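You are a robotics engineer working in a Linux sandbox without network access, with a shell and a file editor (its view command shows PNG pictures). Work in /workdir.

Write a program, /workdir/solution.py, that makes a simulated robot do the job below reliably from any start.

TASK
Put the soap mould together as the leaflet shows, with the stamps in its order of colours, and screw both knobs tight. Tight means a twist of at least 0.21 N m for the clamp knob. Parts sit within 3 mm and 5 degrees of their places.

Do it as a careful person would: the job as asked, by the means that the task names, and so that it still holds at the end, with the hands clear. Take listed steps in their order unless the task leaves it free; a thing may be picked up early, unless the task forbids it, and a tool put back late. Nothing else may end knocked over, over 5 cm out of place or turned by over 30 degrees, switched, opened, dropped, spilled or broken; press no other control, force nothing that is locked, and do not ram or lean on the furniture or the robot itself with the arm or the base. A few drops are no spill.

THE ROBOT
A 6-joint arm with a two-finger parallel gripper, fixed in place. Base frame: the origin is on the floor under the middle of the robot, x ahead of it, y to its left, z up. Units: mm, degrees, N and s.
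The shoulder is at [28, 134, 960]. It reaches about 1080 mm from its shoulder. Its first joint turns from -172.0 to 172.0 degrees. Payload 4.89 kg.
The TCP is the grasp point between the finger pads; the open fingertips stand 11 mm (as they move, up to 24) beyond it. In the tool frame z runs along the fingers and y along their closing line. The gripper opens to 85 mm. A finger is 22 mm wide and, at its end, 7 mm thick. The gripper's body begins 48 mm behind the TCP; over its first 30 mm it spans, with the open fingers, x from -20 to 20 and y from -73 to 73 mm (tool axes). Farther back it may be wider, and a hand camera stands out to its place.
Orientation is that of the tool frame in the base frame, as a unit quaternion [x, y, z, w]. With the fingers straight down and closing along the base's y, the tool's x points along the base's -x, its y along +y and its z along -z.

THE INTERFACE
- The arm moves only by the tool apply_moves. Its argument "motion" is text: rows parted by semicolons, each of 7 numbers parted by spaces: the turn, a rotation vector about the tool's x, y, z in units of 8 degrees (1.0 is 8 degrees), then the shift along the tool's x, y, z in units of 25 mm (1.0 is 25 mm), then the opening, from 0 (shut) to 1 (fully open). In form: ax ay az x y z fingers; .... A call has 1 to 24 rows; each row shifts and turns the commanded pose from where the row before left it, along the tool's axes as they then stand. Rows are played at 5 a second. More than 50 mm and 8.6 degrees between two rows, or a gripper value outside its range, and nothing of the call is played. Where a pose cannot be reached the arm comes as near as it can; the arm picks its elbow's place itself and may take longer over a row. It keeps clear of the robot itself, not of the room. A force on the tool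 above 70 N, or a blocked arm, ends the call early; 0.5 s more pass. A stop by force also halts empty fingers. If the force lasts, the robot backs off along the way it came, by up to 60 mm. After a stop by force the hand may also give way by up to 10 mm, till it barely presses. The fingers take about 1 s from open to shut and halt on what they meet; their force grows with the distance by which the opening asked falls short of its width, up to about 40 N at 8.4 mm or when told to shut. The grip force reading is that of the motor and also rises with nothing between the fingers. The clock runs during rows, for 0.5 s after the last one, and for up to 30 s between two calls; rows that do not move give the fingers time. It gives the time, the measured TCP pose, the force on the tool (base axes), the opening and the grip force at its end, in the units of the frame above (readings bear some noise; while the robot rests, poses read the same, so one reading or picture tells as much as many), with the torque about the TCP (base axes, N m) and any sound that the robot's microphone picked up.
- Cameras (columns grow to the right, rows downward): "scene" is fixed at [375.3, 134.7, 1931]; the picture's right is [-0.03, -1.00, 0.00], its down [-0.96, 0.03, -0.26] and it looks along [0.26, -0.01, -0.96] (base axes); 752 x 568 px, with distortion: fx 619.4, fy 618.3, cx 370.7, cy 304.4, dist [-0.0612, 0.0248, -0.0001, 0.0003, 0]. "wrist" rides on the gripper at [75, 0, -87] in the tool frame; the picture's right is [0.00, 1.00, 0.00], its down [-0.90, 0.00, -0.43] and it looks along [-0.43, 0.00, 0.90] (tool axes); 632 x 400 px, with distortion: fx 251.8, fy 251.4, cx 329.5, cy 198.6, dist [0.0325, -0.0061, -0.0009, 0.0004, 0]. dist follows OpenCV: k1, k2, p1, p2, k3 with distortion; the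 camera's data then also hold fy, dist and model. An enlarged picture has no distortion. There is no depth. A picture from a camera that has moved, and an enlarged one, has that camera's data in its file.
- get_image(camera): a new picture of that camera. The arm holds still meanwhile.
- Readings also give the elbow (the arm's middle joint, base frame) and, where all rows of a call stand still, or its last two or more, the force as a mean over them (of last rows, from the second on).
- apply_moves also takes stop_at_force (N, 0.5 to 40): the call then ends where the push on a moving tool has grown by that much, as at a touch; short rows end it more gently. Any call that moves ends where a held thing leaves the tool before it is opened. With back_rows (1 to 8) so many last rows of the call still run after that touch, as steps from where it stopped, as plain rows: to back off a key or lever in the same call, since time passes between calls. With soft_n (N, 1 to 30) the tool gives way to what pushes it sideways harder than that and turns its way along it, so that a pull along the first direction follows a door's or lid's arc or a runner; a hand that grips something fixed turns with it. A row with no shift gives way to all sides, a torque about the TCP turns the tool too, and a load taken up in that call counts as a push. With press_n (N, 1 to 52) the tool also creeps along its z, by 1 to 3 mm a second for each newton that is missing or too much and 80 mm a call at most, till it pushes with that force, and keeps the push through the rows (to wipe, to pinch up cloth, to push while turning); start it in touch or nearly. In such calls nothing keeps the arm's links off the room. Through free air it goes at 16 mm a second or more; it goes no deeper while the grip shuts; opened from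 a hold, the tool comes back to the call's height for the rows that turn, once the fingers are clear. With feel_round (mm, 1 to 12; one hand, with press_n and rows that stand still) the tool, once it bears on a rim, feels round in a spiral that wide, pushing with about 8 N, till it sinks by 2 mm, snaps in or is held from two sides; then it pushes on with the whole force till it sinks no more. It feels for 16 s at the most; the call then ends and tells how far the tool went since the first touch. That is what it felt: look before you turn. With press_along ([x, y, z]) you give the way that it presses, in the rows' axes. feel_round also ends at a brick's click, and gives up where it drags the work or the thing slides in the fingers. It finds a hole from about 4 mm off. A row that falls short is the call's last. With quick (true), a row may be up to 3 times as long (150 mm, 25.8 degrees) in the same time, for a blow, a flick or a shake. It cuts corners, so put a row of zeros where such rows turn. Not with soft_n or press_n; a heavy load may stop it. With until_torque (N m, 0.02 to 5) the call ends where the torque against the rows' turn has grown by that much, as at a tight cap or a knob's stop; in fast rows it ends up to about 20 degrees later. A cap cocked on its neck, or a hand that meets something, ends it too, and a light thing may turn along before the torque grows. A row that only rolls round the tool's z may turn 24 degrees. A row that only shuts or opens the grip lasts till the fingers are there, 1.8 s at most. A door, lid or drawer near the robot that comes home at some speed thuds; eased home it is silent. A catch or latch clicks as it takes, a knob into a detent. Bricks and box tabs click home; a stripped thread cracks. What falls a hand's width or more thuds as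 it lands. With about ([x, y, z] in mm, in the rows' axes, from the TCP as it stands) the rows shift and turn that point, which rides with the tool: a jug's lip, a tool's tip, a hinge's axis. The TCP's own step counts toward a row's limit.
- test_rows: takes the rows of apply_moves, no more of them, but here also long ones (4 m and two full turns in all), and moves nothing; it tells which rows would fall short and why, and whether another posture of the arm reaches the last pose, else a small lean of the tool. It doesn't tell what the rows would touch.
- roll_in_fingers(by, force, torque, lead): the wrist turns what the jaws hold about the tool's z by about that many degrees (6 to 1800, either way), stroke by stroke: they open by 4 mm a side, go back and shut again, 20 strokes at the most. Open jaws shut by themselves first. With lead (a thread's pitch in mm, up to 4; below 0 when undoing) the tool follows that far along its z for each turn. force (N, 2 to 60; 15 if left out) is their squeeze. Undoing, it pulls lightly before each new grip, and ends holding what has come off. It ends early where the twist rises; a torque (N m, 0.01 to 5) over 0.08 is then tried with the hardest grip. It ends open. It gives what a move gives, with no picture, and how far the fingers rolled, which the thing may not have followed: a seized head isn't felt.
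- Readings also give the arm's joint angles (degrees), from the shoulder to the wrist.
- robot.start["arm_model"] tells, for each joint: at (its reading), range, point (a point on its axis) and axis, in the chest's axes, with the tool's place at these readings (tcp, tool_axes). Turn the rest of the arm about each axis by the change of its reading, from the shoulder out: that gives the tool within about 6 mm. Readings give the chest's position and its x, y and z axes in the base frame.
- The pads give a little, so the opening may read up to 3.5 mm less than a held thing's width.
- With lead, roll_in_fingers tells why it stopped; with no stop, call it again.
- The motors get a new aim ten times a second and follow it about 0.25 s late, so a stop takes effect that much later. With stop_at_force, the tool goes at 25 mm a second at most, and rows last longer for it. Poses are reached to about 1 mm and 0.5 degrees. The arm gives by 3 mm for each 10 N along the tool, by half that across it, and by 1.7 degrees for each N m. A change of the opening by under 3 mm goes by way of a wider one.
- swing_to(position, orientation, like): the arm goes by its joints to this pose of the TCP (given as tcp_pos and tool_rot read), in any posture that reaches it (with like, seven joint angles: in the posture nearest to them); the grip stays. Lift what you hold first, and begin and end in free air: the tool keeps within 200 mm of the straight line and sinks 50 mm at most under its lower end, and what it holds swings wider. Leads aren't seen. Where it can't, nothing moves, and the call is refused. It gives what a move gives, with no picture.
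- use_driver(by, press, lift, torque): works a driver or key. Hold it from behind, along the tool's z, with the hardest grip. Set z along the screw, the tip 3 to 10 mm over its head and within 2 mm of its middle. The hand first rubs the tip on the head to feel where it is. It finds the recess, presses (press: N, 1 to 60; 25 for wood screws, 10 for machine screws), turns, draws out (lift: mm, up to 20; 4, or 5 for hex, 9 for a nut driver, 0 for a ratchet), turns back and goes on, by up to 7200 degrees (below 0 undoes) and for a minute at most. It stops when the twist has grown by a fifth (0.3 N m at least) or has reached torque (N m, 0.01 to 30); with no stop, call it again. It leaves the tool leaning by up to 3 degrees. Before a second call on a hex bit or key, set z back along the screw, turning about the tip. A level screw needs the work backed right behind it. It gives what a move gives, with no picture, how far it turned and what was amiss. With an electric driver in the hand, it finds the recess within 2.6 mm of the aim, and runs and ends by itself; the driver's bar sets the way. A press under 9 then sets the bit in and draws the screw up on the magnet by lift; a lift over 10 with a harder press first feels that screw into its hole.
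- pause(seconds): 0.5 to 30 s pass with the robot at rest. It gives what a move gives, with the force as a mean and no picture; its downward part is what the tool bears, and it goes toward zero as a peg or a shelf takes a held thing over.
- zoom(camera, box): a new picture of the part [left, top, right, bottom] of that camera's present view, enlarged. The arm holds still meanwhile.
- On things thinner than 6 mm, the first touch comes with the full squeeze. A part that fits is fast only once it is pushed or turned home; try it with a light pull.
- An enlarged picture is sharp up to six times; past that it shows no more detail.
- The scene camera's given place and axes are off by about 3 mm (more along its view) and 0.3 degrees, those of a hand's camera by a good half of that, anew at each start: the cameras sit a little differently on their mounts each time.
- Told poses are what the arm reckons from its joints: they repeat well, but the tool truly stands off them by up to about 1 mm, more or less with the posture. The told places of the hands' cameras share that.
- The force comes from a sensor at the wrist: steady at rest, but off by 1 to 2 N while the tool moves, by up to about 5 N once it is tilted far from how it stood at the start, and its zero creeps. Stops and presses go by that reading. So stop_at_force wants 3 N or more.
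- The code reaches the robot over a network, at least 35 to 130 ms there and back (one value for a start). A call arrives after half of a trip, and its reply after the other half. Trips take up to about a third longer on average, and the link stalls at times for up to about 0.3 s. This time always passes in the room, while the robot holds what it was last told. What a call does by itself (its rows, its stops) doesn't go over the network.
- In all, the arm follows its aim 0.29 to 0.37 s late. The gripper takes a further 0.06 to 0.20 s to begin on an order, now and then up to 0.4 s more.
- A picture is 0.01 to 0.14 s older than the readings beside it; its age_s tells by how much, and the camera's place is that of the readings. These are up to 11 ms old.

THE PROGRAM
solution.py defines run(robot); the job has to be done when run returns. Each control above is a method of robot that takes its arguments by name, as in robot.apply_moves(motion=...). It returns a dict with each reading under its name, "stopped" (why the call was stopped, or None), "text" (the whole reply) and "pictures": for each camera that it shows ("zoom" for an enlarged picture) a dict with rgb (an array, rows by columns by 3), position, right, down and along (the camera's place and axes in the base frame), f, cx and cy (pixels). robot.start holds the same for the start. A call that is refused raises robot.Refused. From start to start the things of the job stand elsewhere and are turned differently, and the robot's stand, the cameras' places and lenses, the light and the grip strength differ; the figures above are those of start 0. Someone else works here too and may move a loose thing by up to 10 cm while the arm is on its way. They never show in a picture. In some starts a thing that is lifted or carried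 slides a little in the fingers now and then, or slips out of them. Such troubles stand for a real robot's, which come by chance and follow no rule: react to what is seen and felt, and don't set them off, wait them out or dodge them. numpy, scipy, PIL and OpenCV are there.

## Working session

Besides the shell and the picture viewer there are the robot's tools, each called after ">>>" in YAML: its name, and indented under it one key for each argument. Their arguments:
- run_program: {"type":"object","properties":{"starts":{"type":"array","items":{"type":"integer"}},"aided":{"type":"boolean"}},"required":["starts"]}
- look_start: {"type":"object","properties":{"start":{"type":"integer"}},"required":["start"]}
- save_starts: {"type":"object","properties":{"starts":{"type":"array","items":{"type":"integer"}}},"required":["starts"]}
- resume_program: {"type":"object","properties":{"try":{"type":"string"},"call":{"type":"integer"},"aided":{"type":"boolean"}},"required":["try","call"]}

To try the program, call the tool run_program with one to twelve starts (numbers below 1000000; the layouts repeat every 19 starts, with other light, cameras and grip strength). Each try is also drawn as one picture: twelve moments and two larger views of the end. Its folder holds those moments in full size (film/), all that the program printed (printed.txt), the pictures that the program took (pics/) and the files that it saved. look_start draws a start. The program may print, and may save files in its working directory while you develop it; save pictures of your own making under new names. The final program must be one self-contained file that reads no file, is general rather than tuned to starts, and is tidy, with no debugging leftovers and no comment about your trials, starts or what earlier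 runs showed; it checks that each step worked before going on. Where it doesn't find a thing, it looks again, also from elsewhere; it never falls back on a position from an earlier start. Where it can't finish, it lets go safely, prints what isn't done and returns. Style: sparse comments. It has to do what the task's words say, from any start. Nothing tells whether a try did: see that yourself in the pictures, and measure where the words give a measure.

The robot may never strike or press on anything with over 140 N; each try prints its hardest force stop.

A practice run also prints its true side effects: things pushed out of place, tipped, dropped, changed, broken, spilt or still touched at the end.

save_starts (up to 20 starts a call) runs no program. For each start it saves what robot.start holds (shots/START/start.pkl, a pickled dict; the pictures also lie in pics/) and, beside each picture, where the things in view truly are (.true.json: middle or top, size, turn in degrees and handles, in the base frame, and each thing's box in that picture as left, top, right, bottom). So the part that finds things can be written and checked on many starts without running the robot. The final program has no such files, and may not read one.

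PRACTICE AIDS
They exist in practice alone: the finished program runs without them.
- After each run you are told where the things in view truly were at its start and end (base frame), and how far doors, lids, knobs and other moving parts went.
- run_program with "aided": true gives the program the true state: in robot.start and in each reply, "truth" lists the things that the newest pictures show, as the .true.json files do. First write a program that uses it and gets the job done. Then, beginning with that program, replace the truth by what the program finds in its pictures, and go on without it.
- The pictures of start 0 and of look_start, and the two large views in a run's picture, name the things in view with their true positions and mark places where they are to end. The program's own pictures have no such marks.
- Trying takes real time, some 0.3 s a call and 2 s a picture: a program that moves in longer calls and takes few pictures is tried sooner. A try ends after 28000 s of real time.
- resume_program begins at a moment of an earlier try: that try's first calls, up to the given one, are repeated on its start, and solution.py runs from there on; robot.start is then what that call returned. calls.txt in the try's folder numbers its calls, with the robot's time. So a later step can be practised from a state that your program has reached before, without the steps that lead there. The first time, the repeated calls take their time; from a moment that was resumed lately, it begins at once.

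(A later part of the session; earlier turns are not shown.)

```bash
cd /workdir && cat src/g_plan.py
```

```text
# ---------------------------------------------------------------- grips and moves

APPROACH, ELBOW_ROOM = 32.0, 50.0
DEPTHS = {SIDE: 18, END: 16, LONG: 16, SHORT: 16, KNOB: 15}
SCOOP_DEPTH, SCOOP_PLAY, OVERHANG = 14.0, 18.0, 14.0
OVERHANG_SPOTS = (480, 450, 520, 560, 380, 300, 220, 140, -480)
ASIDE = {END: 27, LONG: 28, SHORT: 16}  # off the middle, to keep clear of the studs and the crossings


class Grip:
    """hold is the part's pose in the tool's frame; play is how much wider than the part the fingers open.

    A fitting grip may put the part in its place. For a shallow one the fingertips feel their way down to the mat.
    A scooping one reaches under a flat board by its bite and raises it to the slope given as scoop.
    """

    def __init__(self, hold, width, play, cost=0.0, fitting=True, shallow=False, scoop=0, bite=0.0):
        self.hold, self.width, self.play, self.cost = hold, width, play, cost
        self.fitting, self.shallow, self.scoop, self.bite = fitting, shallow, scoop, bite


def hold_of(shape, closing, entry, offset, depth, pitch=0):
    """The hold with the fingertips this deep on a part; closing and entry are along the part's axes."""
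    width, thickness = np.abs([closing, entry]) @ shape.size
    lean = np.radians(pitch)
    tips = offset + 11 * np.cos(lean) * np.clip(pitch / 45, -1, 1), 0, depth - thickness / 2 - 11 * abs(np.sin(lean))
    axes = np.array([np.cross(closing, entry), closing, entry]).T
    return inv(pose(axes, 0) @ shift(*tips) @ turn(Y, pitch) @ shift(z=-tip_length(width)))


@functools.lru_cache(None)
def grips_of(shape):
    aside = ASIDE.get(shape, 0)
    steepest = 0 if shape is KNOB else 30 if shape.disc else 15
    ways = [(Y, sign * Z, DEPTHS.get(shape, 9.5)) for sign in (-1, 1)]
    offsets = [0]
    if not shape.disc:
        ways += [(Z, sign * Y, 11 if shape.thin else min(shape.size[1] - 1.8, 16)) for sign in (-1, 1)]
        ways += [(-closing, entry, depth) for closing, entry, depth in ways]
        offsets = {0} | {sign * (aside + more) for sign in (-1, 1) for more in (0, 18, 36)}
    grips = []
    for (closing, entry, depth), offset, pitch, share in itertools.product(
            ways, offsets, (0, 14, -14, 28, -28, 37, -37, 45, -45, 53, -53), (1, 0.8) + (0.5,) * (shape is KNOB)):
        width, thickness = np.abs([closing, entry]) @ shape.size
        fitting = bool(entry[2] < 0 and abs(pitch) <= steepest and share > 0.5)
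        hold = hold_of(shape, closing, entry, offset, share * (depth + 7 * (abs(pitch) > 20 and thickness > 30)), pitch)
        if shape is BAR and closing[2]:  # the pads close on its plate, between the lips
            width, hold = 12, shift(z=tip_length(12) - tip_length(width)) @ hold @ shift(z=-3.75)
        cost = abs(pitch) / 10 + 6 * (1 - share) + abs(abs(offset) - aside * fitting) / (4 if shape is SHORT else 12)
        cost += (offset > 0) * (2 if shape is SHORT else 0.3)
        for play, dearer in ((14, 0), (7, 2.5)):
            if all((shape.solid.moved(hold).distance(points) - radii).min() > 2
                   for points, radii in hand_balls(round(width + play))[1:]):
                grips.append(Grip(hold, width, play, cost + dearer, fitting))
        if shape.thin and closing[2] and pitch == 0 and share == 1:
            hold = hold_of(shape, closing, entry, offset, thickness)
            grips.append(Grip(hold, width, 7, cost + 15, fitting=False, shallow=True))
    scoops = ((22, 11), (34, 10), (22, 4.5), (34, 4.5), (46, 4.5), (54, 4.5))
    for closing, offset, (slope, bite) in itertools.product((Y, -Y), range(-60, 61, 20), scoops):
        if shape in BOARDS and abs(offset) < shape.size[0] / 5:
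            hold, cost = hold_of(shape, closing, -Z, offset, SCOOP_DEPTH), slope / 2 + abs(offset) / 12 + 8 - bite
            grips.append(Grip(hold, shape.size[1], 14, cost, fitting=False, scoop=slope, bite=bite))
    return sorted(grips, key=lambda grip: grip.cost)


def way_in(shape, T, grip):
    """The fingers' opening, and the tool's poses from where it arrives to where it shuts.

    To scoop, the lower fingertip goes under the board's overhanging edge, raises that, and slides further in.
    """
    if not grip.scoop or upward(T) != 1:
        return grip.width + grip.play, [T @ inv(grip.hold)]
    face, opening = np.sign(T[2, 1]), grip.width + SCOOP_PLAY
    hinge, lip = (shape.size * (0, -face, end) / 2 for end in (-1, 1))
    rising = [T @ about(hinge, turn(X, -face * slope))
              for slope in np.linspace(0, grip.scoop - 90 + angle(T[:3, 2], Z), 8)]
    under, tool = (rising[-1] @ shift(y=face * more) @ inv(grip.hold) for more in (SCOOP_PLAY / 2, 1.5))
    bite = grip.bite / np.cos(np.radians(grip.scoop))
    tip_only = under @ shift(z=bite - tip_length(opening) + carry(grip.hold, lip)[2])
    arc = [shift(*carry(step, lip) - carry(rising[-1], lip)) @ tip_only for step in rising]
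    return opening, [raised(arc[0], -4)] + arc + [under, under, tool]


def tipped(place, seat, x, y, z, roll, pitch):
    """A board's pose at its slot's mouth, shifted and tipped over its leading corner by shares of the full angles."""
    corner = place.shape.size * (0.5, 0.5, -0.5)
    tip = turn(Y, pitch * place.tipping[1]) @ turn(X, -roll * place.tipping[0])
    return seat @ shift(x, y, z + place.mouth) @ about(corner, tip)


class Move:
    """Take the part as it lies at start with this grip, and leave it at end."""

    def __init__(self, cost, start, grip, end, final):
        self.cost, self.start, self.grip, self.end, self.final = cost, start, grip, end, final


class Planner:
    """Finds a way to take a part to its place, putting it down in between where one grip will not do."""

    def __init__(self, bench, part, place, shunned=None):
        self.bench, self.part, self.shape, self.place, self.shunned = bench, part, part.shape, place, shunned
        self.obstacles = Obstacles(bench.solids(part))
        self.seat = functools.lru_cache(None)(self.best_seat)
        self.skews = (0,)  # leans of the pads against a part that is too far off for a square grip

    def crowding(self, T, grip):
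        """The cost of taking or leaving the part at T with this grip."""
        bench, (opening, way) = self.bench, way_in(self.shape, T, grip)
        first, last = way[0], way[-1]
        if first[2, 2] > (-0.5 if len(way) == 1 else 0):
            return np.inf
        if not all(map(bench.arm.reaches, (first, raised(last, 50), first @ shift(z=-50)))):
            return np.inf
        needed = -2 if grip.shallow else 1.2
        if bench.room(first, self.obstacles, opening) < needed or bench.room(last, self.obstacles, grip.width) < needed:
            return np.inf
        least = min(bench.room(first @ shift(z=-back), self.obstacles, opening) for back in (8, 20, APPROACH))
        if least < 1.2:
            return np.inf
        return 0.6 * max(0, 8 - least) + (bench.arm.posture(first)[0] / 130) ** 2 + angle(first[:3, 2], -Z) / 40

    def best_start(self, T, grip):
        if self.shape.disc and self.shape is not KNOB and abs(T[2, 2]) < 0.99:
            T = T @ turn(Z, bearing(T[2, :2]))
        pads = carry(inv(grip.hold), 12 * Z)
        skews = self.skews if T is self.part.T else (0,)
        twins = [twin for twin in self.shape.twins if abs((T @ twin @ inv(grip.hold))[2, 1]) < 0.6 or grip.scoop]
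        starts = [(abs(skew) / 3, T @ twin @ about(pads, turn(X, skew))) for twin in twins for skew in skews]
        found = [(cost + self.crowding(start, grip), start) for cost, start in starts
                 if sum(max(apart(start @ inv(grip.hold), tool)) < 10 for tool in self.part.missed) < 2]
        return min(found + [(np.inf, None)], key=lambda pair: pair[0])

    def best_seat(self, grip):
        place, found = self.place, [(np.inf, None)]
        for twin in self.shape.twins:
            seat = self.bench.mould @ place.T @ twin
            cost = self.crowding(seat, Grip(grip.hold, grip.width, min(grip.play, 10)))
            above = [raised(seat, place.mouth + 40)]
            if place.tipping:
                above.append(tipped(place, seat, -2, -2, -2, 1, 1))
            rooms = (self.bench.room(T @ inv(grip.hold), self.obstacles, grip.width) for T in above)
            if cost < np.inf and all(room > 1.5 for room in rooms):
                found.append((cost, seat))
        return min(found, key=lambda pair: pair[0])

    def direct(self, T):
        best = Move(np.inf, None, None, None, True)
        for grip in grips_of(self.shape):
            if grip.cost > best.cost - 0.5:
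                break
            if grip.fitting:
                cost, start = self.best_start(T, grip)
                if grip.cost + cost < best.cost and grip.cost + cost + self.seat(grip)[0] < best.cost:
                    best = Move(grip.cost + cost + self.seat(grip)[0], start, grip, self.seat(grip)[1], True)
        return best

    def spots(self):
        """Free spots on the mat and the table, the roomiest and handiest first."""
        bench = self.bench
        grid = np.array([(x, y, 0) for x in range(-200, 200, 30) for y in range(-580, 600, 30)], float)
        grid[:, 2] = [floor_at(point) for point in grid]
        points = carry(bench.frame, grid)
        room = np.min([solid.distance(points) for solid in self.obstacles.solids[2:]], axis=0)
        reach = np.linalg.norm((points - bench.arm.origin)[:, :2], axis=1)
        way = np.linalg.norm(points - self.part.T[:3, 3], axis=1)
        merit = np.minimum(room, 130) - 0.2 * np.abs(reach - 660) - 0.05 * way
        spots = []
        for index in np.argsort(-merit):
            if room[index] > 30 and all(np.linalg.norm(points[index] - old) > 70 for old in spots):
                spots.append(points[index])
        return spots[:30]

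    def others(self, rack=True):
        """All obstacles but the table and the mat, with or without the rack."""
        solids = self.obstacles.solids
        return Obstacles(solids[2:] if rack else solids[2:3] + solids[len(self.bench.fixed):])

    def rests(self, stances):
        """Poses with the part at rest in one of these stances. A thin board stands only in the rack."""
        for T in self.rack_rests(stances) if self.shape.thin else self.free_rests(stances):
            if self.shunned is None or self.shape.solid.moved(T).distance(self.shunned).min() > ELBOW_ROOM:
                yield T

    def free_rests(self, stances):
        skin, others = self.shape.solid.skin(12), self.others()
        corners = Solid(np.eye(4), self.shape.size / 2 + 8).skin(400)
        for spot, yaw, stance in itertools.product(self.spots, range(0, 360, 45), stances):
            T = shift(*spot) @ turn(Z, yaw) @ shift(z=np.abs(stance[2, :3]) @ self.shape.size / 2) @ stance
            around = self.bench.local(carry(T, corners))
            if (len(set(map(floor_at, around))) == 1 and around[:, 0].min() > TABLE_X[0] + 12
                    and others.room(carry(T, skin)) > 15):
                yield T

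    def rack_rests(self, stances):
        skin = self.shape.solid.skin(8)
        for stance, (y, slot), yaw in itertools.product(stances, RACK_SLOTS.items(), (0, 180)):
            up = upward(stance)
            for x in RACK_X if up == 0 else [np.mean(RACK_X)]:
                T = self.bench.frame @ shift(x, y, MAT + self.shape.size[up] / 2) @ turn(Z, yaw) @ stance
                if up != 1 and slot < 6 and self.others(rack=False).room(carry(T, skin)) > 8:
                    yield T

    def overhanging(self, y):
        """The pose with a board flat on the table, one long edge standing out over the table's front."""
        _, thickness, width = self.shape.size
        middle = TABLE_X[0] + width / 2 - OVERHANG, y, TABLE + thickness / 2
        return self.bench.table @ shift(*middle) @ turn(Z, -90) @ turn(X, 90)

    def overhanging_rests(self):
        for y, twin in itertools.product(OVERHANG_SPOTS, (np.eye(4), turn(Z, 180))):
            if self.others().room(carry(self.overhanging(y), self.shape.solid.skin(12))) > 15:
                yield self.overhanging(y) @ twin

    def parking(self, grip):
        """Where to put down a part that is held in this way."""
        stances = [np.eye(4), turn(X, 90), turn(X, -90), turn(X, 180), turn(Y, 90), turn(Y, -90)]
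        for rests, stance in itertools.product((self.rests, self.free_rests), stances):
            if (stance @ inv(grip.hold))[2, 2] < -0.5:
                for T in rests([stance]):
                    if self.crowding(T, grip) < np.inf:
                        return T
        raise Trouble("there is nowhere to put the %s down" % self.shape.name)

    def drag(self):
        """Where shut fingertips should bear on a lying part, and how far to draw it into the open; or None."""
        shape, T, up = self.shape, self.part.T, upward(self.part.T)
        if shape.size[up] > shape.size.min():
            return None
        top = carry(T, np.sign(T[2, up]) * shape.size / 2 * np.eye(3)[up]) + tip_length(0) * Z
        skin = carry(raised(T, 3), shape.solid.skin(8))
        others = Obstacles([solid for solid in self.obstacles.solids if solid.top > skin[:, 2].min()])
        least, found = min(self.obstacles.room(skin), 2) - 1, []
        for direction, length in itertools.product(range(0, 360, 30), (10, 30, 60, 100)):
            steps = np.linspace(0 * X, length * turn(Z, direction)[:3, 0], length // 5 + 1)
            gain = others.room(skin + steps[-1]) - others.room(skin) - length / 20
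            if (gain > 4 and self.bench.local(top + steps[-1])[0] > TABLE_X[0] + 40
                    and all(self.obstacles.room(skin + step) > least for step in steps)):
                found.append((gain, steps))
        found.sort(key=lambda pair: -pair[0])
        for (_, steps), heading in itertools.product(found, (180, 135, 225, 90, 270)):
            if all(self.bench.room(downward(top + step, heading), self.obstacles, 0) > 1.5 for step in steps):
                return downward(top, heading), steps[-1]
        return None

    def staged(self, T, stages, choices=8):
        """The best first move of a way that leads through these stages, each a source of resting poses."""
        if not stages:
            return self.direct(T) if self.place else Move(0, None, None, None, True)
        start = functools.lru_cache(None)(lambda grip: self.best_start(T, grip))
        found, dead_ends = [], 0
        for rest in itertools.islice(stages[0](), 96):
            for grip in grips_of(self.shape):
                cost = grip.cost + start(grip)[0] if (rest @ inv(grip.hold))[2, 2] < -0.5 else np.inf
                if cost < np.inf and self.crowding(rest, grip) < np.inf:
                    cost += self.crowding(rest, grip) + self.staged(rest, stages[1:], 1).cost
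                    if cost < np.inf:
                        found.append(Move(cost, start(grip)[1], grip, rest, False))
                    dead_ends += cost == np.inf
                    break
            if len(found) >= choices or dead_ends >= 5 * choices:
                break
        return min(found + [Move(np.inf, None, None, None, False)], key=lambda move: move.cost)

    def next_move(self):
        """None if there is no way. Without a place, the move only takes the part out of the way."""
        T, up = self.part.T, upward(self.part.T)
        upright, on_end, as_it_is = (functools.partial(self.rests, stances) for stances in (
            [np.eye(4)], [turn(Y, 90), turn(Y, -90)], [turn(X, 90 * np.sign(T[2, 1]) if up == 1 else 180)]))
        if max((T @ twin)[2, 2] for twin in self.shape.twins) > 0.6:
            ways = [[], [upright]]
        elif up == 0 or self.shape.disc and up == 1:
            ways = [[upright], [on_end, upright]]
        elif up == 1 and self.shape in BOARDS:
            ways = [[upright], [self.overhanging_rests, upright]] + [[on_end, upright]] * (self.shape is not SIDE)
        else:
            ways = [[on_end, upright], [as_it_is, on_end, upright]]
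        ways = ways if self.place else [ways[-1][:1]]
        for self.skews, stages in [((0,), stages) for stages in ways] + [((-18, -10, 10, 18), ways[-1])]:
            move = self.staged(T, stages)
            if move.cost < np.inf:
                return move
        return None
```

```bash
cd /workdir && sed -n 1,290p src/h_job.py
```

```text
# ---------------------------------------------------------------- looking

STATIONS = ((-170, 0), (-170, 380), (40, 380), (40, 0), (40, -380), (-170, -380))
BASE_VIEWS = (((-110, 0, 290), 180, 0), ((-40, 110, 250), 115, 0), ((-60, 0, 230), 180, 12),  # place, heading, pitch
              ((-40, -110, 250), 255, 0), ((-190, 0, 260), 180, -12))


class Scout:
    """Takes the camera round the bench and keeps the bench's list of parts true."""

    def __init__(self, arm, eye, bench):
        self.arm, self.eye, self.bench = arm, eye, bench
        self.white = self.order = None

    def aim_camera(self, place, heading, pitch):
        """Takes the camera to a place in the mould's frame, or as near to it as there is room."""
        bench = self.bench
        obstacles = Obstacles(bench.solids())
        place, home = carry(bench.frame, place), np.array([520, bench.frame[1, 3], place[2] + bench.frame[2, 3]])
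        for share in np.linspace(0, 1, 31):
            T = downward((0, 0, 0), heading + bearing(bench.frame[:3, 0]), pitch - 45 * share * (pitch > 0))
            T = shift(*(place + share * (home - place) - carry(T, CAMERA[:3, 3]))) @ T
            if bench.room(T, obstacles, self.arm.opening) > 22:
                return bench.go(T)
        raise Trouble("there is no clear place to look from")

    def panoramas(self, spots, height):
        stations = []
        for x, y in spots:
            self.aim_camera((x, y, height), 180, 10)
            stations.append(self.eye.panorama())
        return stations

    def find_mould(self):
        for place in ((580, 220, 1200), (680, 220, 1150), (500, 50, 1150), (500, 400, 1150)):
            self.bench.go(downward(place, 180, 5))
            T = find_base(self.eye.panorama())
            if T is not None:
                return self.bench.set_mould(T)
        raise Trouble("the base is not to be seen")

    def calibrate(self, views):
        """Views of the base from several sides give both its pose and the camera's seat on the hand."""
        slack = (5, 5, 3, 0.3, 0.3, 2)
        T, _ = fit(BASE, self.bench.mould, views[:2], (), slack, 5, (3, 2, 1))
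        T, backing = fit(BASE, T, views, (), slack, 0, (4, 3, 2, 1.2, 0.7, 0.5, 0.5), self.eye)
        if backing < 0.6:
            raise Trouble("the base does not look as it should")
        self.bench.set_mould(T)

    def read_leaflet(self):
        frame = self.bench.frame
        for place in ((-90, 0, 400), (-130, -80, 380), (-130, 80, 380), (-40, 0, 430)):
            self.aim_camera(place, 180, -28)
            room = [(x, y, z) for x, z in ((120, TABLE), (370, 240)) for y in (-300, 300)]
            T = find_leaflet(self.eye.shoot(carry(frame, room), 1)[0], frame)
            if T is not None:
                self.bench.set_leaflet(T)
                plan = read_plan(self.eye.shoot(carry(T, [(x, y, 0) for x in (0, 210) for y in (-50, -150)]), 1)[0], T)
                if plan:
                    self.white, self.order = plan
                    return
        raise Trouble("the leaflet cannot be read")

    def first_look(self):
        self.find_mould()
        views = []
        for place, heading, pitch in BASE_VIEWS:
            self.aim_camera(place, heading, pitch)
            views += self.eye.shoot(carry(self.bench.mould, BASE.edges[:, :3]), 2.2)
        self.calibrate(views)
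        self.read_leaflet()
        stations = self.panoramas(STATIONS, 450)
        self.calibrate(views + sum(stations, []))
        take_stock(stations, self.bench, (-290, 330), (-665, 665), self.white, (MAT, TABLE))
        self.search()

    def check_mould(self):
        """The mat can be pushed along the table, and what stands on it goes with it."""
        bench, views = self.bench, []
        for place, heading, pitch in BASE_VIEWS[:2]:
            self.aim_camera(place, heading, pitch)
            views += self.eye.shoot(carry(bench.mould, BASE.edges[:, :3]), 2.2)
        solids = [part.solid for part in bench.parts]
        fits = [fit(BASE, bench.mould, views, solids, (5, 5, 0.2, 0.05, 0.05, 2), search, (4, 3, 2, 1.2, 0.7, 0.5))
                for search in (0, 10, 30)]
        T, backing = max(fits, key=lambda found: found[1])
        if backing > 0.6 and BASE.stray(T, bench.mould) > 1.2:
            for part in bench.parts:
                if floor_at(bench.local(part.T[:3, 3])) > TABLE:
                    part.T = T @ inv(bench.mould) @ part.T
            bench.set_mould(T)

    def search(self, around=None):
        """Looks for missing parts, first round a point if one is given, then all over the table."""
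        bench, heights = self.bench, (MAT, TABLE, 0, 12, WALL_TOP)
        if around is not None and any(map(bench.missing, KIT)):
            x, y, _ = bench.local(around)
            stations = self.panoramas(((x - 60, y - 100), (x - 150, y), (x - 60, y + 100)), 340)
            take_stock(stations, bench, (max(x - 260, -330), x + 260), (y - 270, y + 270), self.white, heights)
        if any(map(bench.missing, KIT)):
            stations = self.panoramas(np.add(STATIONS, np.random.uniform(-50, 50, 2)), 430)
            take_stock(stations, bench, (-330, 400), (-665, 665), self.white, heights)

    def sighting(self, part, views=None):
        """The part in the given views, or from where the hand is."""
        if views is None:
            views = self.eye.shoot(part.solid.skin(25), 2)
        return Sighting(part.shape, views, self.bench.solids(part), self.white)

    def inspect(self, part):
        """Measures a part from close by. If it is no longer there, it is searched for."""
        bench, shape, views = self.bench, part.shape, []
        lower = 25 if upward(part.T) == 0 or shape.disc and upward(part.T) == 1 else 0
        aside = np.random.uniform(-25, 25) * any(old.shape is shape for old in bench.gone)
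        for lean, around in ((30 + lower, 35 + aside), (14 + lower, aside - 60)):
            spots = list(itertools.islice(bench.vantages(part.T[:3, 3], 190 + shape.size[0] / 4, lean, around), 8))
            if spots:
                bench.go(next(filter(bench.route, spots), spots[0]))
                views += self.sighting(part).views
        T, sureness = self.sighting(part, views).recognise(part.T, 4) if views else (None, 0)
        if sureness < 0.66:
            bench.forget(part)
            raise Trouble("a %s is not where it was" % shape.name)
        part.T = T

    def measure_hold(self):
        """Sees how the held part sits in the fingers. False if that is not to be made out."""
        bench, part = self.bench, self.bench.held
        part.T = self.arm.T @ bench.hold
        skin = part.solid.skin(25)
        sighting = self.sighting(part, self.eye.shoot(np.vstack([skin, skin - 6 * Z]), 2))
        if not sighting.views:
            return False
        hold, sureness = sighting.held(bench.hold)
        if sureness > 0.6:
            bench.hold = hold
        return sureness > 0.6


# ---------------------------------------------------------------- handling

# Steps of a board's leading corner at the slot's mouth: shares of the start's offsets along and across, more
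# millimetres along and across, height, and shares of the roll and pitch.
TIP_IN = ((1, 1, 0, 0, 6, 1, 1), (1, 1, 0, 0, 1, 1, 1), (1, 1, 0, 0, -2, 1, 1), (1, 1, 0, 0, -2.5, 1, 1),
          (0, 1, 0, 0, -2.5, 1, 1), (0, 1, 1, 0, -2.5, 1, 1), (0, 1, 1, 0, -2.5, 1, 0.5), (0, 1, 1, 0, -2.5, 1, 0),
          (0, 1, 1, 0, -3, 1, 0), (0, 0, 1, 0, -3.5, 1, 0), (0, 0, 1, 1.2, -3.5, 1, 0), (0, 0, 1, 1.2, -3.5, 1, 0),
          (0, 0, 1, 1.2, -3.5, 0.66, 0), (0, 0, 1, 1.2, -3.5, 0.33, 0), (0, 0, 1, 1.2, -3.5, 0, 0),
          (0, 0, 1, 1, -4, -0.1, 0), (0, 0, 0, 0, -5, 0, 0), (0, 0, 0, 0, -7, 0, 0), (0, 0, 0, 0, -7, 0, 0))
DROP_HEIGHT, GROOVE_NUDGE, DRAG_PRESS = 11.0, 1.5, 6.0
THREAD_PITCH, THREAD_START, TIGHT = 1.25, 9.0, 0.35


class Hand:
    """Picks parts up, puts them down and fits them."""

    def __init__(self, robot, arm, bench, scout):
        self.robot, self.arm, self.bench, self.scout = robot, arm, bench, scout
        self.grip = None

    def holding(self):
        return self.grip.width - min(4.5, 0.6 * self.grip.width) < self.arm.width < self.grip.width + 2.5

    def check_hold(self):
        if not self.holding():
            raise Trouble("the %s has left the fingers" % self.bench.held.shape.name)

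    def reach_in(self, tool, shallow=False):
        """Takes the open fingers straight ahead to this pose, but not into anything."""
        arm = self.arm
        arm.settle(tool @ shift(z=4 - APPROACH), 0.5)
        before = arm.still()
        arm.move(tool @ shift(z=2.5 * shallow), stride=4 if shallow else 45, stop_at_force=8, rest=2)
        push = (before - arm.force) @ tool[:3, 2]
        if gap(arm.T, tool)[2] > 2.5:
            raise Trouble("the fingers met something on their way in")
        if push > 2:
            arm.aim = arm.T
            arm.move(arm.T @ shift(z=-0.2 * push - 0.6))

    def shut(self, part, grip, tool):
        arm = self.arm
        arm.set_fingers(grip.width - 14 if grip.shallow else 0)  # the tips come forward as the fingers shut
        arm.still()
        self.grip = grip
        if not self.holding():
            raise Trouble("the fingers did not close on the %s" % part.shape.name)
        offset = gap(tool, arm.T)
        self.bench.held, self.bench.hold = part, shift(-offset[0], 0, -offset[2]) @ grip.hold

    def pick(self, part, move):
        arm, bench, grip = self.arm, self.bench, move.grip
        opening, way = way_in(part.shape, move.start, grip)
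        if abs(arm.width - opening) > 1.5:
            arm.set_fingers(opening)
        bench.go(way[0] @ shift(z=-APPROACH))
        slack = np.r_[0.3 + 1.2 * (np.abs(part.T[2, :3]) < 0.7), 0.3, 0.3, 0.5]
        T, sureness = self.scout.sighting(part).fit(part.T, slack, by_colour=not part.shape.disc)
        if sureness < 0.6 or apart(T, part.T)[0] > 3:
            raise Trouble("a %s is not where it was" % part.shape.name)
        way, part.T = [T @ inv(part.T) @ tool for tool in way], T
        self.reach_in(way[0], grip.shallow)
        if len(way) > 1:
            arm.play(way[1:-1])
            arm.opening = grip.width + 2
            arm.move(way[-1], rest=1)
        self.shut(part, grip, way[-1])
        inside = (np.abs(bench.local(T[:3, 3])[:2]) < BASE.size[:2] / 2).all()
        lift = np.clip(25 + bench.mould[2, 3] + WALL_TOP * inside - T[2, 3], 25, 50)
        if not arm.move(raised(arm.aim, 12), raised(arm.aim, lift), stride=12, rest=1):
            raise Trouble("the %s did not come up" % part.shape.name)
        self.check_hold()
        self.scout.measure_hold()

    def drag(self, part, tool, way):
        """Draws a part along with the shut fingertips pressed on it."""
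        arm = self.arm
        arm.set_fingers(0)
        self.bench.go(raised(tool, APPROACH))
        arm.move(raised(tool, -3), stride=6, stop_at_force=4, rest=1)
        arm.move(shift(*way) @ arm.aim, stride=3, press_n=DRAG_PRESS)
        arm.aim, part.T = arm.T, shift(*way) @ part.T
        arm.move(raised(arm.T, APPROACH + 10), stride=14)

    def true_up(self, side, inward):
        """Grips a fitted side where it belongs, which sets it upright, and presses it to one wall of its groove."""
        bench, planner = self.bench, Planner(self.bench, side, None)
        grips = [Grip(grip.hold, grip.width, 22, grip.cost) for grip in grips_of(SIDE) if grip.hold[2, 2] < -0.999]
        grip = min(grips, key=lambda grip: grip.cost + planner.best_start(side.T, grip)[0])
        cost, start = planner.best_start(side.T, grip)
        if cost < np.inf:
            tool = start @ inv(grip.hold)
            self.arm.set_fingers(grip.width + grip.play)
            bench.go(tool @ shift(z=-APPROACH))
            self.reach_in(tool)
            self.shut(side, grip, tool)
            self.arm.move(shift(*GROOVE_NUDGE * (1 if inward else -1) * start[:3, 1]) @ tool)
            self.push_home(tool)
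            self.let_go()

    def present(self, T, height):
        """Takes the held part to some height over T. True if it is seen how it then sits in the fingers."""
        self.bench.go(raised(T, height) @ inv(self.bench.hold))
        self.check_hold()
        return self.scout.measure_hold()

    def skirt(self, seat):
        """Carries the held part round the front of the mould, rather than over its open cells."""
        bench = self.bench
        start, goal = (bench.local(T[:3, 3])[1] for T in (bench.held.T, seat))
        if start * goal < 0:
            for y in np.sign([start, goal]) * 200:
                corner = pose(seat[:3, :3], carry(bench.frame, (-140, y, STUD_TOP + 10))) @ inv(bench.hold)
                if bench.route(corner):
                    bench.go(corner, rest=0)

    def let_go(self):
        arm, bench = self.arm, self.bench
        arm.aim = arm.T
        bench.held.T = arm.T @ bench.hold
        bench.held = None
        arm.set_fingers(self.grip.width + min(self.grip.play, 10))
        arm.move(arm.aim @ shift(z=-APPROACH - 10), stride=14, rest=1)

    def set_down(self, T):
        arm, bench = self.arm, self.bench
        if bench.held.shape.thin and upward(T) != 1:
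            for _ in range(3):
                self.present(T, 25 + RACK_HEIGHT)
                tool = T @ inv(bench.hold)
                arm.settle(raised(tool, 12 + RACK_HEIGHT))
                self.push_home(tool, (1.8, 2.8))
                if arm.T[2, 3] - tool[2, 3] < RACK_HEIGHT - 3:
                    break
            arm.move(raised(arm.T, -10), stride=2.5, stop_at_force=12, rest=1)
        else:
            self.present(T, 25)
            tool = T @ inv(bench.hold)
            arm.settle(raised(tool, 12), 1)
            arm.move(raised(tool, -2), stride=2.5, stop_at_force=5, rest=2)
            self.check_hold()
        self.let_go()

    def push_home(self, tool, wiggles=()):
        """Lowers the held part, with wiggles of these radii where it catches. True if it gets down to this height."""
        arm = self.arm
        for radius in (*wiggles, None):
            arm.move(pose(tool[:3, :3], (*arm.aim[:2, 3], tool[2, 3] - 2.5)), stride=4, stop_at_force=10, rest=2)
            self.check_hold()
            height = arm.T[2, 3] - tool[2, 3]
```

```bash
cd /workdir && sed -n 291,560p src/h_job.py
```

```text
            if height < 1.8 or not radius:
                return height < 1.8
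            middle = raised(tool, height - 2.5)
            circles = zip(np.linspace(0.8, radius, 18), np.arange(18) * np.pi / 3)
            arm.play([shift(r * np.cos(a), r * np.sin(a)) @ middle for r, a in circles] + [middle])

    def check_slide(self, hold, limit):
        """The held part should still sit as it did."""
        bench = self.bench
        seen, bench.hold = bench.hold, hold
        if bench.held.shape.stray(hold, seen) > limit:
            raise Trouble("the %s has slid in the fingers" % bench.held.shape.name)

    def tip_in(self, place, seat):
        """Feeds the held board into its slots corner first. False if it is left riding on their rims."""
        arm, hold = self.arm, self.bench.hold
        along, across = place.tipping[2:]
        arm.travel(tipped(place, seat, -along, -across, 12, 1, 1) @ inv(hold), rest=2)
        before = arm.force
        arm.play([tipped(place, seat, x - a * along, y - b * across, z, roll, pitch) @ inv(hold)
                  for a, b, x, y, z, roll, pitch in TIP_IN])
        self.check_hold()
        if place.shape is SIDE:
            return arm.move(shift(*-GROOVE_NUDGE * seat[:3, 1]) @ arm.aim)
        self.scout.measure_hold()
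        self.check_slide(hold, 3.5)
        return (arm.force - before)[2] < 10

    def drop_in(self, seat):
        """Lets a board fall the last bit, as pushing it from the fingers could lever a side; then presses on it."""
        arm, part = self.arm, self.bench.held
        self.let_go()
        opening, top = arm.opening, seat[2, 3] + part.shape.size[2] / 2 + tip_length(0)
        tool = pose((swing(arm.T[:3, 2], -Z) @ arm.T)[:3, :3], (*(seat @ inv(self.bench.hold))[:2, 3], top))
        arm.set_fingers(0)
        arm.move(raised(tool, DROP_HEIGHT + 2))
        arm.move(raised(tool, -2), stride=4, stop_at_force=8, rest=2)
        part.T = raised(seat, arm.T[2, 3] - top)
        arm.aim = arm.T
        arm.move(raised(tool, 26))
        arm.set_fingers(opening)

    def insert(self, place, seat):
        arm, bench, shape = self.arm, self.bench, place.shape
        if shape is KNOB:
            self.skirt(seat)
        for attempt in range(3 if shape.disc else 2):
            aim, hold = shift(*np.random.uniform(-0.7, 0.7, 2) * (attempt > 0)) @ seat, bench.hold
            if not self.present(aim, place.mouth + (14 if shape.disc else 24)):
                raise Trouble("the %s does not sit in the fingers as it should" % shape.name)
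            if shape.thin:  # seen edge-on, it shows that it has slid but hardly how
                self.check_slide(hold, 2.2)
            tool = aim @ inv(bench.hold)
            if bench.room(tool, Obstacles(bench.solids()), self.grip.width + 4) < -2:
                raise Trouble("the %s has slid too far in the fingers" % shape.name)
            if shape is KNOB:
                level = swing(tool[:3, 2], -Z) @ tool
                tool = shift(*(aim[:3, 3] + THREAD_START * Z - (level @ bench.hold)[:3, 3])) @ level
            if not place.tipping:
                arm.settle(raised(tool, place.mouth + 4 - THREAD_START * (shape is KNOB)))
            wiggles = (1.0,) if shape in BOARDS else (1.8,) if shape is BAR else (1.8, 2.8)
            falls = shape in (END, LONG, SHORT)
            entered = not place.tipping or self.tip_in(place, aim)
            if entered and self.push_home(raised(tool, DROP_HEIGHT * falls), wiggles):
                return self.screw(seat) if shape is KNOB else self.drop_in(seat) if falls else self.let_go()
            arm.aim = arm.T
            arm.move(raised(arm.T, 4), raised(arm.T, place.mouth + 14 - arm.T[2, 3] + tool[2, 3]), stride=10)
        raise Jam("the %s does not go in" % shape.name)

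    def screw(self, seat):
        """Turns the held knob down its stud until the twist says that it is tight."""
        arm, bench = self.arm, self.bench
        knob, stopped = bench.held, None
        for _ in range(6):
            stopped = arm.read(self.robot.roll_in_fingers(by=900, force=25, torque=TIGHT, lead=THREAD_PITCH))["stopped"]
            if stopped:
                break
        knob.tight = "twist" in (stopped or "")
        self.let_go()
        knob.T = pose(seat[:3, :3], (*seat[:2, 3], knob.T[2, 3]))

    def recover(self):
        """Leaves the hand empty and clear after some trouble."""
        arm, bench = self.arm, self.bench
        arm.aim = arm.T
        arm.still()
        if bench.held and not self.holding():
            bench.held.T = arm.T @ bench.hold
            bench.forget(bench.held)
            bench.held = None
        if bench.held:
            foot = carry(arm.T @ bench.hold, bench.held.shape.solid.skin(400))[:, 2].min()
            rise = bench.mould[2, 3] + STUD_TOP + 10 - foot
            arm.move(raised(arm.T, np.clip(rise, 0, 70)), stride=12, stop_at_force=25)
            self.set_down(Planner(bench, bench.held, None).parking(Grip(bench.hold, self.grip.width, 7, shallow=True)))
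        else:
            if self.grip and arm.opening < self.grip.width:
                arm.set_fingers(arm.width + 12)
            if bench.room(arm.T, Obstacles(bench.solids()), arm.width) < 25:
                arm.move(arm.T @ shift(z=-APPROACH), stride=14, stop_at_force=15)

    def abandon(self):
        """Lowers a part that is still held onto whatever is under it, and lets go."""
        if self.bench.held:
            self.arm.move(raised(self.arm.T, -350), stride=10, stop_at_force=6, rest=1)
            self.let_go()


# ---------------------------------------------------------------- the job

ROUNDS = 18  # tries for each place


class Job:
    def __init__(self, robot):
        self.arm = Arm(robot)
        self.bench = Bench(self.arm)
        self.scout = Scout(self.arm, Eye(robot, self.arm), self.bench)
        self.hand = Hand(robot, self.arm, self.bench, self.scout)
        self.mishaps = Trouble, robot.Refused
        self.left, self.last = None, None

    def seated(self, part, place):
        seat = self.bench.mould @ place.T
        if part.shape.disc:
            off, tilt = np.linalg.norm(part.T[:3, 3] - seat[:3, 3]), angle(part.T[:3, 2], seat[:3, 2])
        else:
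            off, tilt = min((apart(part.T @ twin, seat) for twin in part.shape.twins), key=lambda pair: pair[1])
        return off < 2.4 and tilt < 4 and (part.tight or part.shape is not KNOB)

    def choose(self, place):
        bench = self.bench
        if any(part.shape is place.shape for part in bench.gone) and bench.missing(place.shape):
            self.scout.search([part for part in bench.gone if part.shape is place.shape][-1].T[:3, 3])
        elif bench.missing(place.shape):
            self.scout.search()
        loose = [part for part in bench.parts if part.shape is place.shape and not part.fitted]
        if not loose:
            bench.gone = [part for part in bench.gone if part.shape is not place.shape]
            raise Trouble("no %s is to be seen" % place.shape.name)

        def rank(part):
            distance = np.linalg.norm(bench.local(part.T[:3, 3]) - place.T[:3, 3])
            return distance > 20, part.failures, part is not self.last, upward(part.T) != 2, distance

        return min(loose, key=rank)

    def make_room(self, planner):
        """Puts aside the loose part that lies nearest to the planner's part or to where that has to go."""
        bench, part = self.bench, planner.part
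        poses = [part.T, bench.mould @ planner.place.T]
        if part.shape in BOARDS and upward(part.T) == 1:
            poses.append(planner.overhanging(OVERHANG_SPOTS[0]))
        points = np.vstack([carry(T, part.shape.solid.skin(10)) for T in poses])
        others = [other for other in bench.parts if other is not part and not other.fitted]
        for other in sorted(others, key=lambda other: other.solid.distance(points).min()):
            if other.solid.distance(points).min() < ELBOW_ROOM:
                self.scout.inspect(other)
                move = Planner(bench, other, None, points).next_move()
                if move:
                    self.hand.pick(other, move)
                    return self.hand.set_down(move.end)

    def advance(self, place):
        """One grip toward filling the place. True once a part is seen to sit there."""
        scout, hand = self.scout, self.hand
        part = self.last = self.choose(place)
        part.failures += 1
        self.arm.opening = place.shape.size[1] + 14
        scout.inspect(part)
        if not self.seated(part, place):
            planner = Planner(self.bench, part, place)
            move = planner.next_move()
            drag = (not move or len(part.missed) > 1) and planner.drag()
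            if drag:
                part.missed.clear()
                hand.drag(part, *drag)
                return False
            if not move:
                part.missed.clear()
                if part.failures > 1:
                    self.make_room(planner)
                raise Trouble("there is no room to grip a %s" % place.shape.name)
            part.missed.append(move.start @ inv(move.grip.hold))
            hand.pick(part, move)
            part.missed.clear()
            if not move.final:
                hand.set_down(move.end)
                part.failures -= 1
                return False
            hand.insert(place, move.end)
            part.T, sureness = scout.sighting(part).fit(part.T, (1.2, 1.2, 1.2, 1.5, 1.5, 1.5))
            if sureness < 0.7 or not self.seated(part, place):
                return False
        part.T, part.fitted = self.bench.mould @ place.T, True
        return True

    def square_sides(self, inward):
        """A side that leans a little in its groove keeps the other parts out."""
        for part in self.bench.parts:
            if part.shape is SIDE and part.fitted:
                seat = part.T
                self.hand.true_up(part, inward)
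                part.T = seat

    def fill(self, place):
        troubles, mended, squared = 0, 0, place.shape is not BAR or self.bench.fitted(BAR)
        for _ in range(ROUNDS):
            try:
                if mended < troubles:
                    self.hand.recover()
                    if troubles % 3 == 0 or not squared:
                        self.scout.check_mould()
                mended = troubles
                if not squared:
                    squared = True
                    self.square_sides(place.shape is BAR)
                if self.advance(place):
                    return
            except self.mishaps as trouble:
                print("Trying again: %s." % trouble)
                troubles += 1
                squared &= not isinstance(trouble, Jam)
        raise Trouble("the %s could not be fitted" % place.shape.name)

    def survey(self):
        for _ in range(3):
            try:
                return self.scout.first_look()
            except self.mishaps as trouble:
                print("Looking again: %s." % trouble)
        raise Trouble("the bench cannot be made out")

    def assemble(self):
        self.survey()
        self.left = places(self.scout.order)
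        while self.left:
            self.fill(self.left[0])
            self.left.pop(0)

    def put_back(self):
        if self.bench.held:
            self.hand.recover()

    def stand_clear(self):
        if self.bench.room(self.arm.T, Obstacles(self.bench.solids()), FULL_OPEN) > 5:
            self.arm.opening = FULL_OPEN
        self.bench.go(downward((450, 230, 1090), 180))


def run(robot):
    job = Job(robot)
    for stage in (job.assemble, job.put_back, job.hand.abandon, job.stand_clear):
        try:
            stage()
        except Exception as error:  # whatever goes wrong, the hand must still let go and stand clear
            print("Stopped: %s." % error)
    if job.left is None:
        print("Not done: no part is fitted.")
    elif job.left:
        print("Not done: %s." % ", ".join(place.shape.name for place in job.left))
    else:
        print("The mould is together and both knobs are tight.")
```

```bash
cd /workdir && cat dev/t33.py; echo ------; cat dev/r.py; echo ------; cat dev/t28.py; echo -----; cat dev/sg.py; echo -----; cat dev/log.py; echo ----; cat dev/drop.py; echo; cat dev/build.py; cat dev/ed.py; ls dev; ls
```

```text
from t11 import *
from sg import sights, sighting
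CASES={'240':('038_start240',114,'13',SHORT),'230':('038_start230',85,'12',LONG),'246':('038_start246',43,'08',SIDE),'244':('038_start244',56,'09',SIDE)}
def setup(run,n,state,shape):
    S=sights(run); sg=sighting(S[n]); b,pl=bench_of('runs/%s/state%s.pkl'%(run,state))
    b.parts=[p for p in b.parts if any(apart(p.T,s.T)[0]<4 for s in sg.solids)]
    return b,sg,[sg.views[i:i+4] for i in range(0,len(sg.views),4)]
if __name__=='__main__':
  for k in sys.argv[1:]:
    run,n,state,shape=CASES[k]; b,sg,st=setup(*CASES[k])
    x,y,_=b.local(st[1][0].T[:3,3])+(150,0,0); t=time.time()
    la=Layer(st,b.frame@shift(z=10),(max(x-260,-330),x+260),(y-270,y+270),sg.white)
    le=Leaning(la,shape,Obstacles(b.solids())); E=le.edges(); t1=time.time()-t
    B=sorted(le.boards(),key=lambda h:-h[0]); print(k,'edges',len(E),'boards',len(B),round(t1,1),round(time.time()-t,1),'s')
    for s,T in B[:6]:
        r=Sighting(shape,sg.views,b.solids(),sg.white).recognise(T,4); print('  %.2f'%s,L(b,T),'->',L(b,r[0]),'%.2f'%r[1])
------
ROUNDS=10
_kinds={'stamp':8,'mould side':2,'mould end':2,'long divider':1,'short divider':3,'clamp bar':2,'knob':2}
for _k in _rng.choice(list(_kinds),3,replace=False):
    DROPS[str(_k)]=[None]*int(_rng.integers(_kinds[_k]))+[float(_rng.uniform(0.5,0.95))]
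print(DROPS)
------
from t11 import *
from sg import sights, sighting
import lib
def restock(run,n,state,shape,drop=None,xs=(-330,400),ys=(-665,665),heights=(MAT,TABLE,0,12,WALL_TOP)):
    S=sights(run); sg=sighting(S[n]); b,pl=bench_of('runs/%s/state%s.pkl'%(run,state))
    if drop: b.parts=[p for p in b.parts if not drop(b,p)]
    st=[sg.views[i:i+4] for i in range(0,len(sg.views),4)]
    rec=Sighting.recognise
    def r2(s,T,k):
        r=rec(s,T,k); print('   hint',L(b,T)[:3],'->',L(b,r[0]),round(r[1],2)); return r
    Sighting.recognise=r2; dd=Layer.discs
    def d2(s,sh):
        r=dd(s,sh); print('  discs',[(round(float(a),2),L(b,T)[:3].tolist()) for a,T in sorted(r,key=lambda h:-h[0])[:5]]); return r
    Layer.discs=d2
    k=len(b.parts); take_stock(st,b,xs,ys,sg.white,heights); Sighting.recognise=rec; Layer.discs=dd
    print('added',[(p.shape.name,L(b,p.T)) for p in b.parts[k:]])
    return b,sg,st
if __name__=='__main__':
    b,sg,st=restock('036_start225',12,'14',KNOB)
    T=b.frame@shift(-271.6,-357.1,-17.5)@turn(Z,1.8)
    s=Sighting(KNOB,sg.views,b.solids(),sg.white); r=s.recognise(T,4); print(L(b,r[0]),r[1])
    ims=[]
    for v in sg.views:
        u=v.project(T[:3,3])
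        if v.frames(u,20):
            im=draw(v,[],k=4); x,y=(u*4).astype(int); im=cv2.copyMakeBorder(im,200,200,200,200,0); ims.append(im[y:y+400,x:x+400])
    vw.sheet(ims,'s',5)
-----
from ld import *
SH={s.name:s for s in KIT}
def sights(run):
    out=[]
    with open(glob.glob('/workdir/runs/%s*/sights.pkl'%run)[0],'rb') as f:
        while True:
            try: out.append(pickle.load(f))
            except EOFError: return out
def sighting(d):
    eye=FakeEye(d.get('bias')); eye.error=d['error']
    return Sighting(SH[d['shape']],[mkview(v,eye) for v in d['views']],[Solid(*s) for s in d['solids']],d['white'])
def show(run,ns,name='s',cols=2,k=1,marks=True):
    S=sights(run); ims=[]
    for n in ns:
        d=S[n]; sg=sighting(d)
        for v in sg.views:
            im=draw(v,[(sg.shape,d['T'])] if marks else [],sg.solids,k); cv2.putText(im,'#%d %s'%(n,d['tag']),(5,15),0,.5,(255,0,0)); ims.append(im)
    vw.sheet(ims,name,cols)
if __name__=='__main__':
    show(sys.argv[1],[int(a) for a in sys.argv[2].split(',')],cols=int(sys.argv[3]) if len(sys.argv)>3 else 2,marks=len(sys.argv)<5)
-----
import warnings; warnings.simplefilter("ignore")
import pickle, os, time as _t, traceback
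np.set_printoptions(precision=1, suppress=True, linewidth=200)
_S = {'n': 0, 'calls': 0}
def _log(*a):
    with open('log.txt', 'a') as f: print('%4d %6.1f' % (_S['calls'], _S['job'].arm.reply['clock']), *a, file=f)
def _p6(T):
    L = inv(_S['job'].bench.frame) @ T
    return np.r_[L[:3, 3], Rotation.from_matrix(L[:3, :3]).as_euler('xyz', degrees=True)]
def _keep(tag, sg, T0, T):
    _S['n'] += 1; eye = _S['job'].scout.eye
    d = dict(tag=tag, shape=sg.shape.name, T0=T0, T=T, white=sg.white, error=eye.error, bias=eye.bias, solids=[(s.T, s.half, s.disc) for s in sg.solids],
             views=[dict(rgb=cv2.imencode('.jpg', v.rgb, [1, 97, cv2.IMWRITE_JPEG_SAMPLING_FACTOR, cv2.IMWRITE_JPEG_SAMPLING_FACTOR_444])[1], told=v.told, f=v.f, centre=v.centre, opening=v.opening) for v in sg.views])
    with open('sights.pkl', 'ab') as f: pickle.dump(d, f)
    return _S['n'] - 1
def _wrap(cls, name, after):
    old = getattr(cls, name)
    def new(self, *a, **k):
        r = old(self, *a, **k); after(self, r, *a, **k); return r
    setattr(cls, name, new)
import sys as _sys
def _fit_after(sg, r, T, *a, **k):
    who = _sys._getframe(2).f_code.co_name
    if who in ('pick', 'measure_hold', 'advance', 'check_place'): _log('  %s#%d' % (who, _keep(who, sg, T, r[0])), gap(T, r[0]), '%.2f' % r[1])
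def _rec_after(sg, r, T, *a):
    who = _sys._getframe(2).f_code.co_name
    if who == 'inspect': _log('  inspect#%d' % _keep(who, sg, T, r[0]), sg.shape.name, _p6(r[0]), gap(T, r[0])[:3], '%.2f' % r[1])
    elif _S['job'].left: _log('  stock#%d' % _keep(who, sg, T, r[0]), sg.shape.name, _p6(r[0]), '%.2f' % r[1])
_wrap(Sighting, 'fit', _fit_after); _wrap(Sighting, 'recognise', _rec_after)
def _held_after(sg, r, hold):
    tool = sg.views[0].tool; D = r[0] @ inv(hold); d = np.r_[r[0][:3, 3] - hold[:3, 3], gap(np.eye(4), D)[3:]]
    _log('  hold#%d' % _keep('hold', sg, tool @ hold, tool @ r[0]), d, '%.2f' % r[1], 'w', _S['job'].arm.width, 'SLID' * bool(np.abs(d).max() > 1.8))
_wrap(Sighting, 'held', _held_after)
def _move_after(pl, m):
    if m is None: return _log('  plan none')
    _log('  plan', 'final' if m.final else 'stage', 'c%.1f' % m.cost, 'play', m.grip.play, 'tool', _p6(m.start @ inv(m.grip.hold)), '->', _p6(m.end @ inv(m.grip.hold)))
_wrap(Planner, 'next_move', _move_after)
_wrap(Hand, 'tip_in', lambda h, r, *a: _log('  tip', r, 'F', h.arm.force, 'M', np.round(h.arm.reply['moment'], 2).tolist()))
_wrap(Hand, 'push_home', lambda h, r, tool, *a: _log('  push', r, (h.arm.T - tool)[:3, 3], 'F', h.arm.force, 'w', h.arm.width))
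_wrap(Hand, 'drop_in', lambda h, r, seat: _log('  drop', np.array([p.T[2, 3] - seat[2, 3] for p in h.bench.parts if apart(p.T, seat)[0] < 15 and max(apart(p.T, seat)[1:]) < 1])))
def _cal_after(s, r, v): _log('cal', s.bench.mould[:3, 3], np.round(gap(s.bench.frame, s.bench.mould)[3:], 2).tolist(), round(bearing(s.bench.mould[:3, 0]), 2), np.round(gap(np.eye(4), s.eye.error), 2).tolist())
_wrap(Scout, 'calibrate', _cal_after)
_wrap(Scout, 'check_mould', lambda s, r: _log('mould', s.bench.mould[:3, 3], round(bearing(s.bench.mould[:3, 0]), 2)))
def _state():
    job = _S['job']; b = job.bench; e = job.scout.eye
    d = dict(mould=b.mould, leaflet=(b.leaflet.T, b.leaflet.half), parts=[(p.shape.name, p.T, p.fitted, p.tight) for p in b.parts], eye=(e.lens, e.size, e.error, e.bias, e.biases),
             white=job.scout.white, order=job.scout.order, done=20 - len(job.left), opening=job.arm.opening, aim=job.arm.aim, origin=job.arm.origin)
    pickle.dump(d, open('state%02d.pkl' % d['done'], 'wb'))
_fill = Job.fill
def _fill2(job, place):
    _state(); _log('PLACE', 20 - len(job.left), place.shape.name); _fill(job, place)
Job.fill = _fill2
_init = Trouble.__init__
def _tr(self, *a): _init(self, *a); _log('TROUBLE', *a)
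Trouble.__init__ = _tr
class _Robot:
    def __init__(s, r): s.r = r; s.start = r.start; s.Refused = r.Refused
    def __getattr__(s, name):
        def call(**k):
            r = getattr(s.r, name)(**k); _S['calls'] += 1
            odd = {q: v for q, v in r.items() if v and ('sound' in q or 'hear' in q or q == 'stopped' or 'reach' in q)}
            f = np.linalg.norm(r.get('contact_force', [0]))
            if odd or f > 15: _log('    ', name, odd, 'F', r.get('contact_force'), 'w', r.get('gripper_width'), r.get('gripper_force'), 'z', r.get('tcp_pos', [0, 0, 0])[2], *([r['text'].replace('\n', ' ')[-150:]] if name == 'roll_in_fingers' and odd else []))
            return r
        return call
_jinit = Job.__init__
def _ji(job, robot):
    if RESUME:
        d = pickle.load(open(RESUME, 'rb')); robot.start = dict(robot.start); robot.start['pictures'] = {'wrist': d['eye'][0]}
        robot.start['arm_model'] = {'point': [d['origin'] - robot.start['chest position']]}
    _jinit(job, robot); _S['job'] = job
    if RESUME:
        SH = {s.name: s for s in KIT}; b = job.bench; e = job.scout.eye
        b.leaflet = Solid(*d['leaflet']); b.set_mould(d['mould']); e.lens, e.size, e.error, e.bias, e.biases = d['eye']
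        for n, T, fitted, tight in d['parts']: p = Part(SH[n], T); p.fitted, p.tight = fitted, tight; b.parts.append(p)
        job.scout.white, job.scout.order, job.arm.opening, job.arm.aim = d['white'], d['order'], d['opening'], d['aim']
        Scout.first_look = lambda s: None
        globals()['places'] = lambda order, old=places: [old(order)[i] for i in (ONLY or range(d['done'], 20))]
    elif ONLY: globals()['places'] = lambda order, old=places: [old(order)[i] for i in ONLY]
Job.__init__ = _ji
_wrap(Hand, 'shut', lambda h, r, part, grip, tool: _log('  shut', part.shape.name, gap(tool, h.arm.T), 'F', h.arm.force, 'M', np.round(h.arm.reply['moment'], 2).tolist()) if part.fitted or tool[2, 2] > -0.9 else None)
RESUME = ONLY = None
_run = run
def run(robot):
    try: _run(_Robot(robot))
    except Exception: traceback.print_exc(limit=-4); _log(traceback.format_exc())
----
DROPS = {}
_insert = Hand.insert
_rng = np.random.default_rng()
def _drop_insert(hand, place, seat):
    job = _S['job']; name = place.shape.name.split()[-1] if place.shape.disc else place.shape.name
    if not DROPS.get(name): return _insert(hand, place, seat)
    mode = DROPS[name].pop(0)
    if mode is None: return _insert(hand, place, seat)
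    arm, bench = hand.arm, hand.bench
    goal = raised(seat, place.mouth + 24) @ inv(bench.hold)
    way, last = [], arm.aim
    for T in bench.route(goal): way += arm.between(last, T, 20); last = T
    n = int(len(way) * mode)
    if n: arm.play(way[:n])
    _log('DROP', name, mode, _p6(arm.T @ bench.hold))
    arm.opening = min(85, hand.grip.width + 25)
    arm.play(way[n:n + 4] + way[n:n + 4][-1:] * 3 or [arm.aim] * 4); arm.set_fingers(0)
    raise Trouble('dropped on purpose')
Hand.insert = _drop_insert

import sys,glob
src=''.join(open(f).read() for f in sorted(glob.glob('/workdir/src/*.py')))
open('/workdir/dev/lib.py','w').write(src)
for h in sys.argv[1:]: src+='\n\n'+open('/workdir/dev/'+h+'.py').read()
open('/workdir/solution.py','w').write(src.rstrip()+'\n')
compile(src,'solution','exec')
def sub(f,a,b,n=1):
    f='/workdir/'+(f if '.' in f else 'src/'+f+'.py'); s=open(f).read(); assert s.count(a)>=1,(f,a); open(f,'w').write(s.replace(a,b) if n==0 else s.replace(a,b,n))
def cut(f,a,b,new):
    "replace from the start of a up to (not including) b"
    f='/workdir/'+(f if '.' in f else 'src/'+f+'.py'); s=open(f).read(); i=s.index(a); j=s.index(b,i+1) if b else len(s); open(f,'w').write(s[:i]+new+s[j:])
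build.py
cal.pkl
cal10.pkl
collect.py
drop.py
dropx.py
e1.py
e2.py
e3.py
e4.py
e5.py
e6.py
ed.py
ex_head.py
exh.py
exi.py
fast.py
flip.py
holds.py
ld.py
leaf.pkl
lf.sh
lg.sh
lib.py
log.py
m1.py
m2.py
meas.py
mem.py
pushes.py
r.py
sg.py
st_bars.pkl
st_cal.pkl
st_ends.pkl
st_knob.pkl
st_long.pkl
st_shorts.pkl
st_side.pkl
st_sides.pkl
stock19.pkl
stock20.pkl
stock21.pkl
stock22.pkl
stock23.pkl
stock24.pkl
stock25.pkl
stock26.pkl
stock27.pkl
stock28.pkl
stock29.pkl
stock30.pkl
stock31.pkl
stock32.pkl
stock33.pkl
stock34.pkl
stock35.pkl
stock36.pkl
stock37.pkl
t1.py
t10.py
t11.py
t12.py
t13.py
t14.py
t15.py
t16.py
t17.py
t18.py
t19.py
t2.py
t20.py
t21.py
t22.py
t23.py
t24.py
t25.py
t26.py
t27.py
t28.py
t3.py
t30.py
t31.py
t32.py
t33.py
t4.py
t5.py
t6.py
t7.py
t8.py
t9.py
tmp.pkl
tmp.py
tmp2.pkl
unused.py
vw.py
x1.py
x2.py
dev
pics
py
runs
shots
solution.py
src
src_ctx10
start0
v
```

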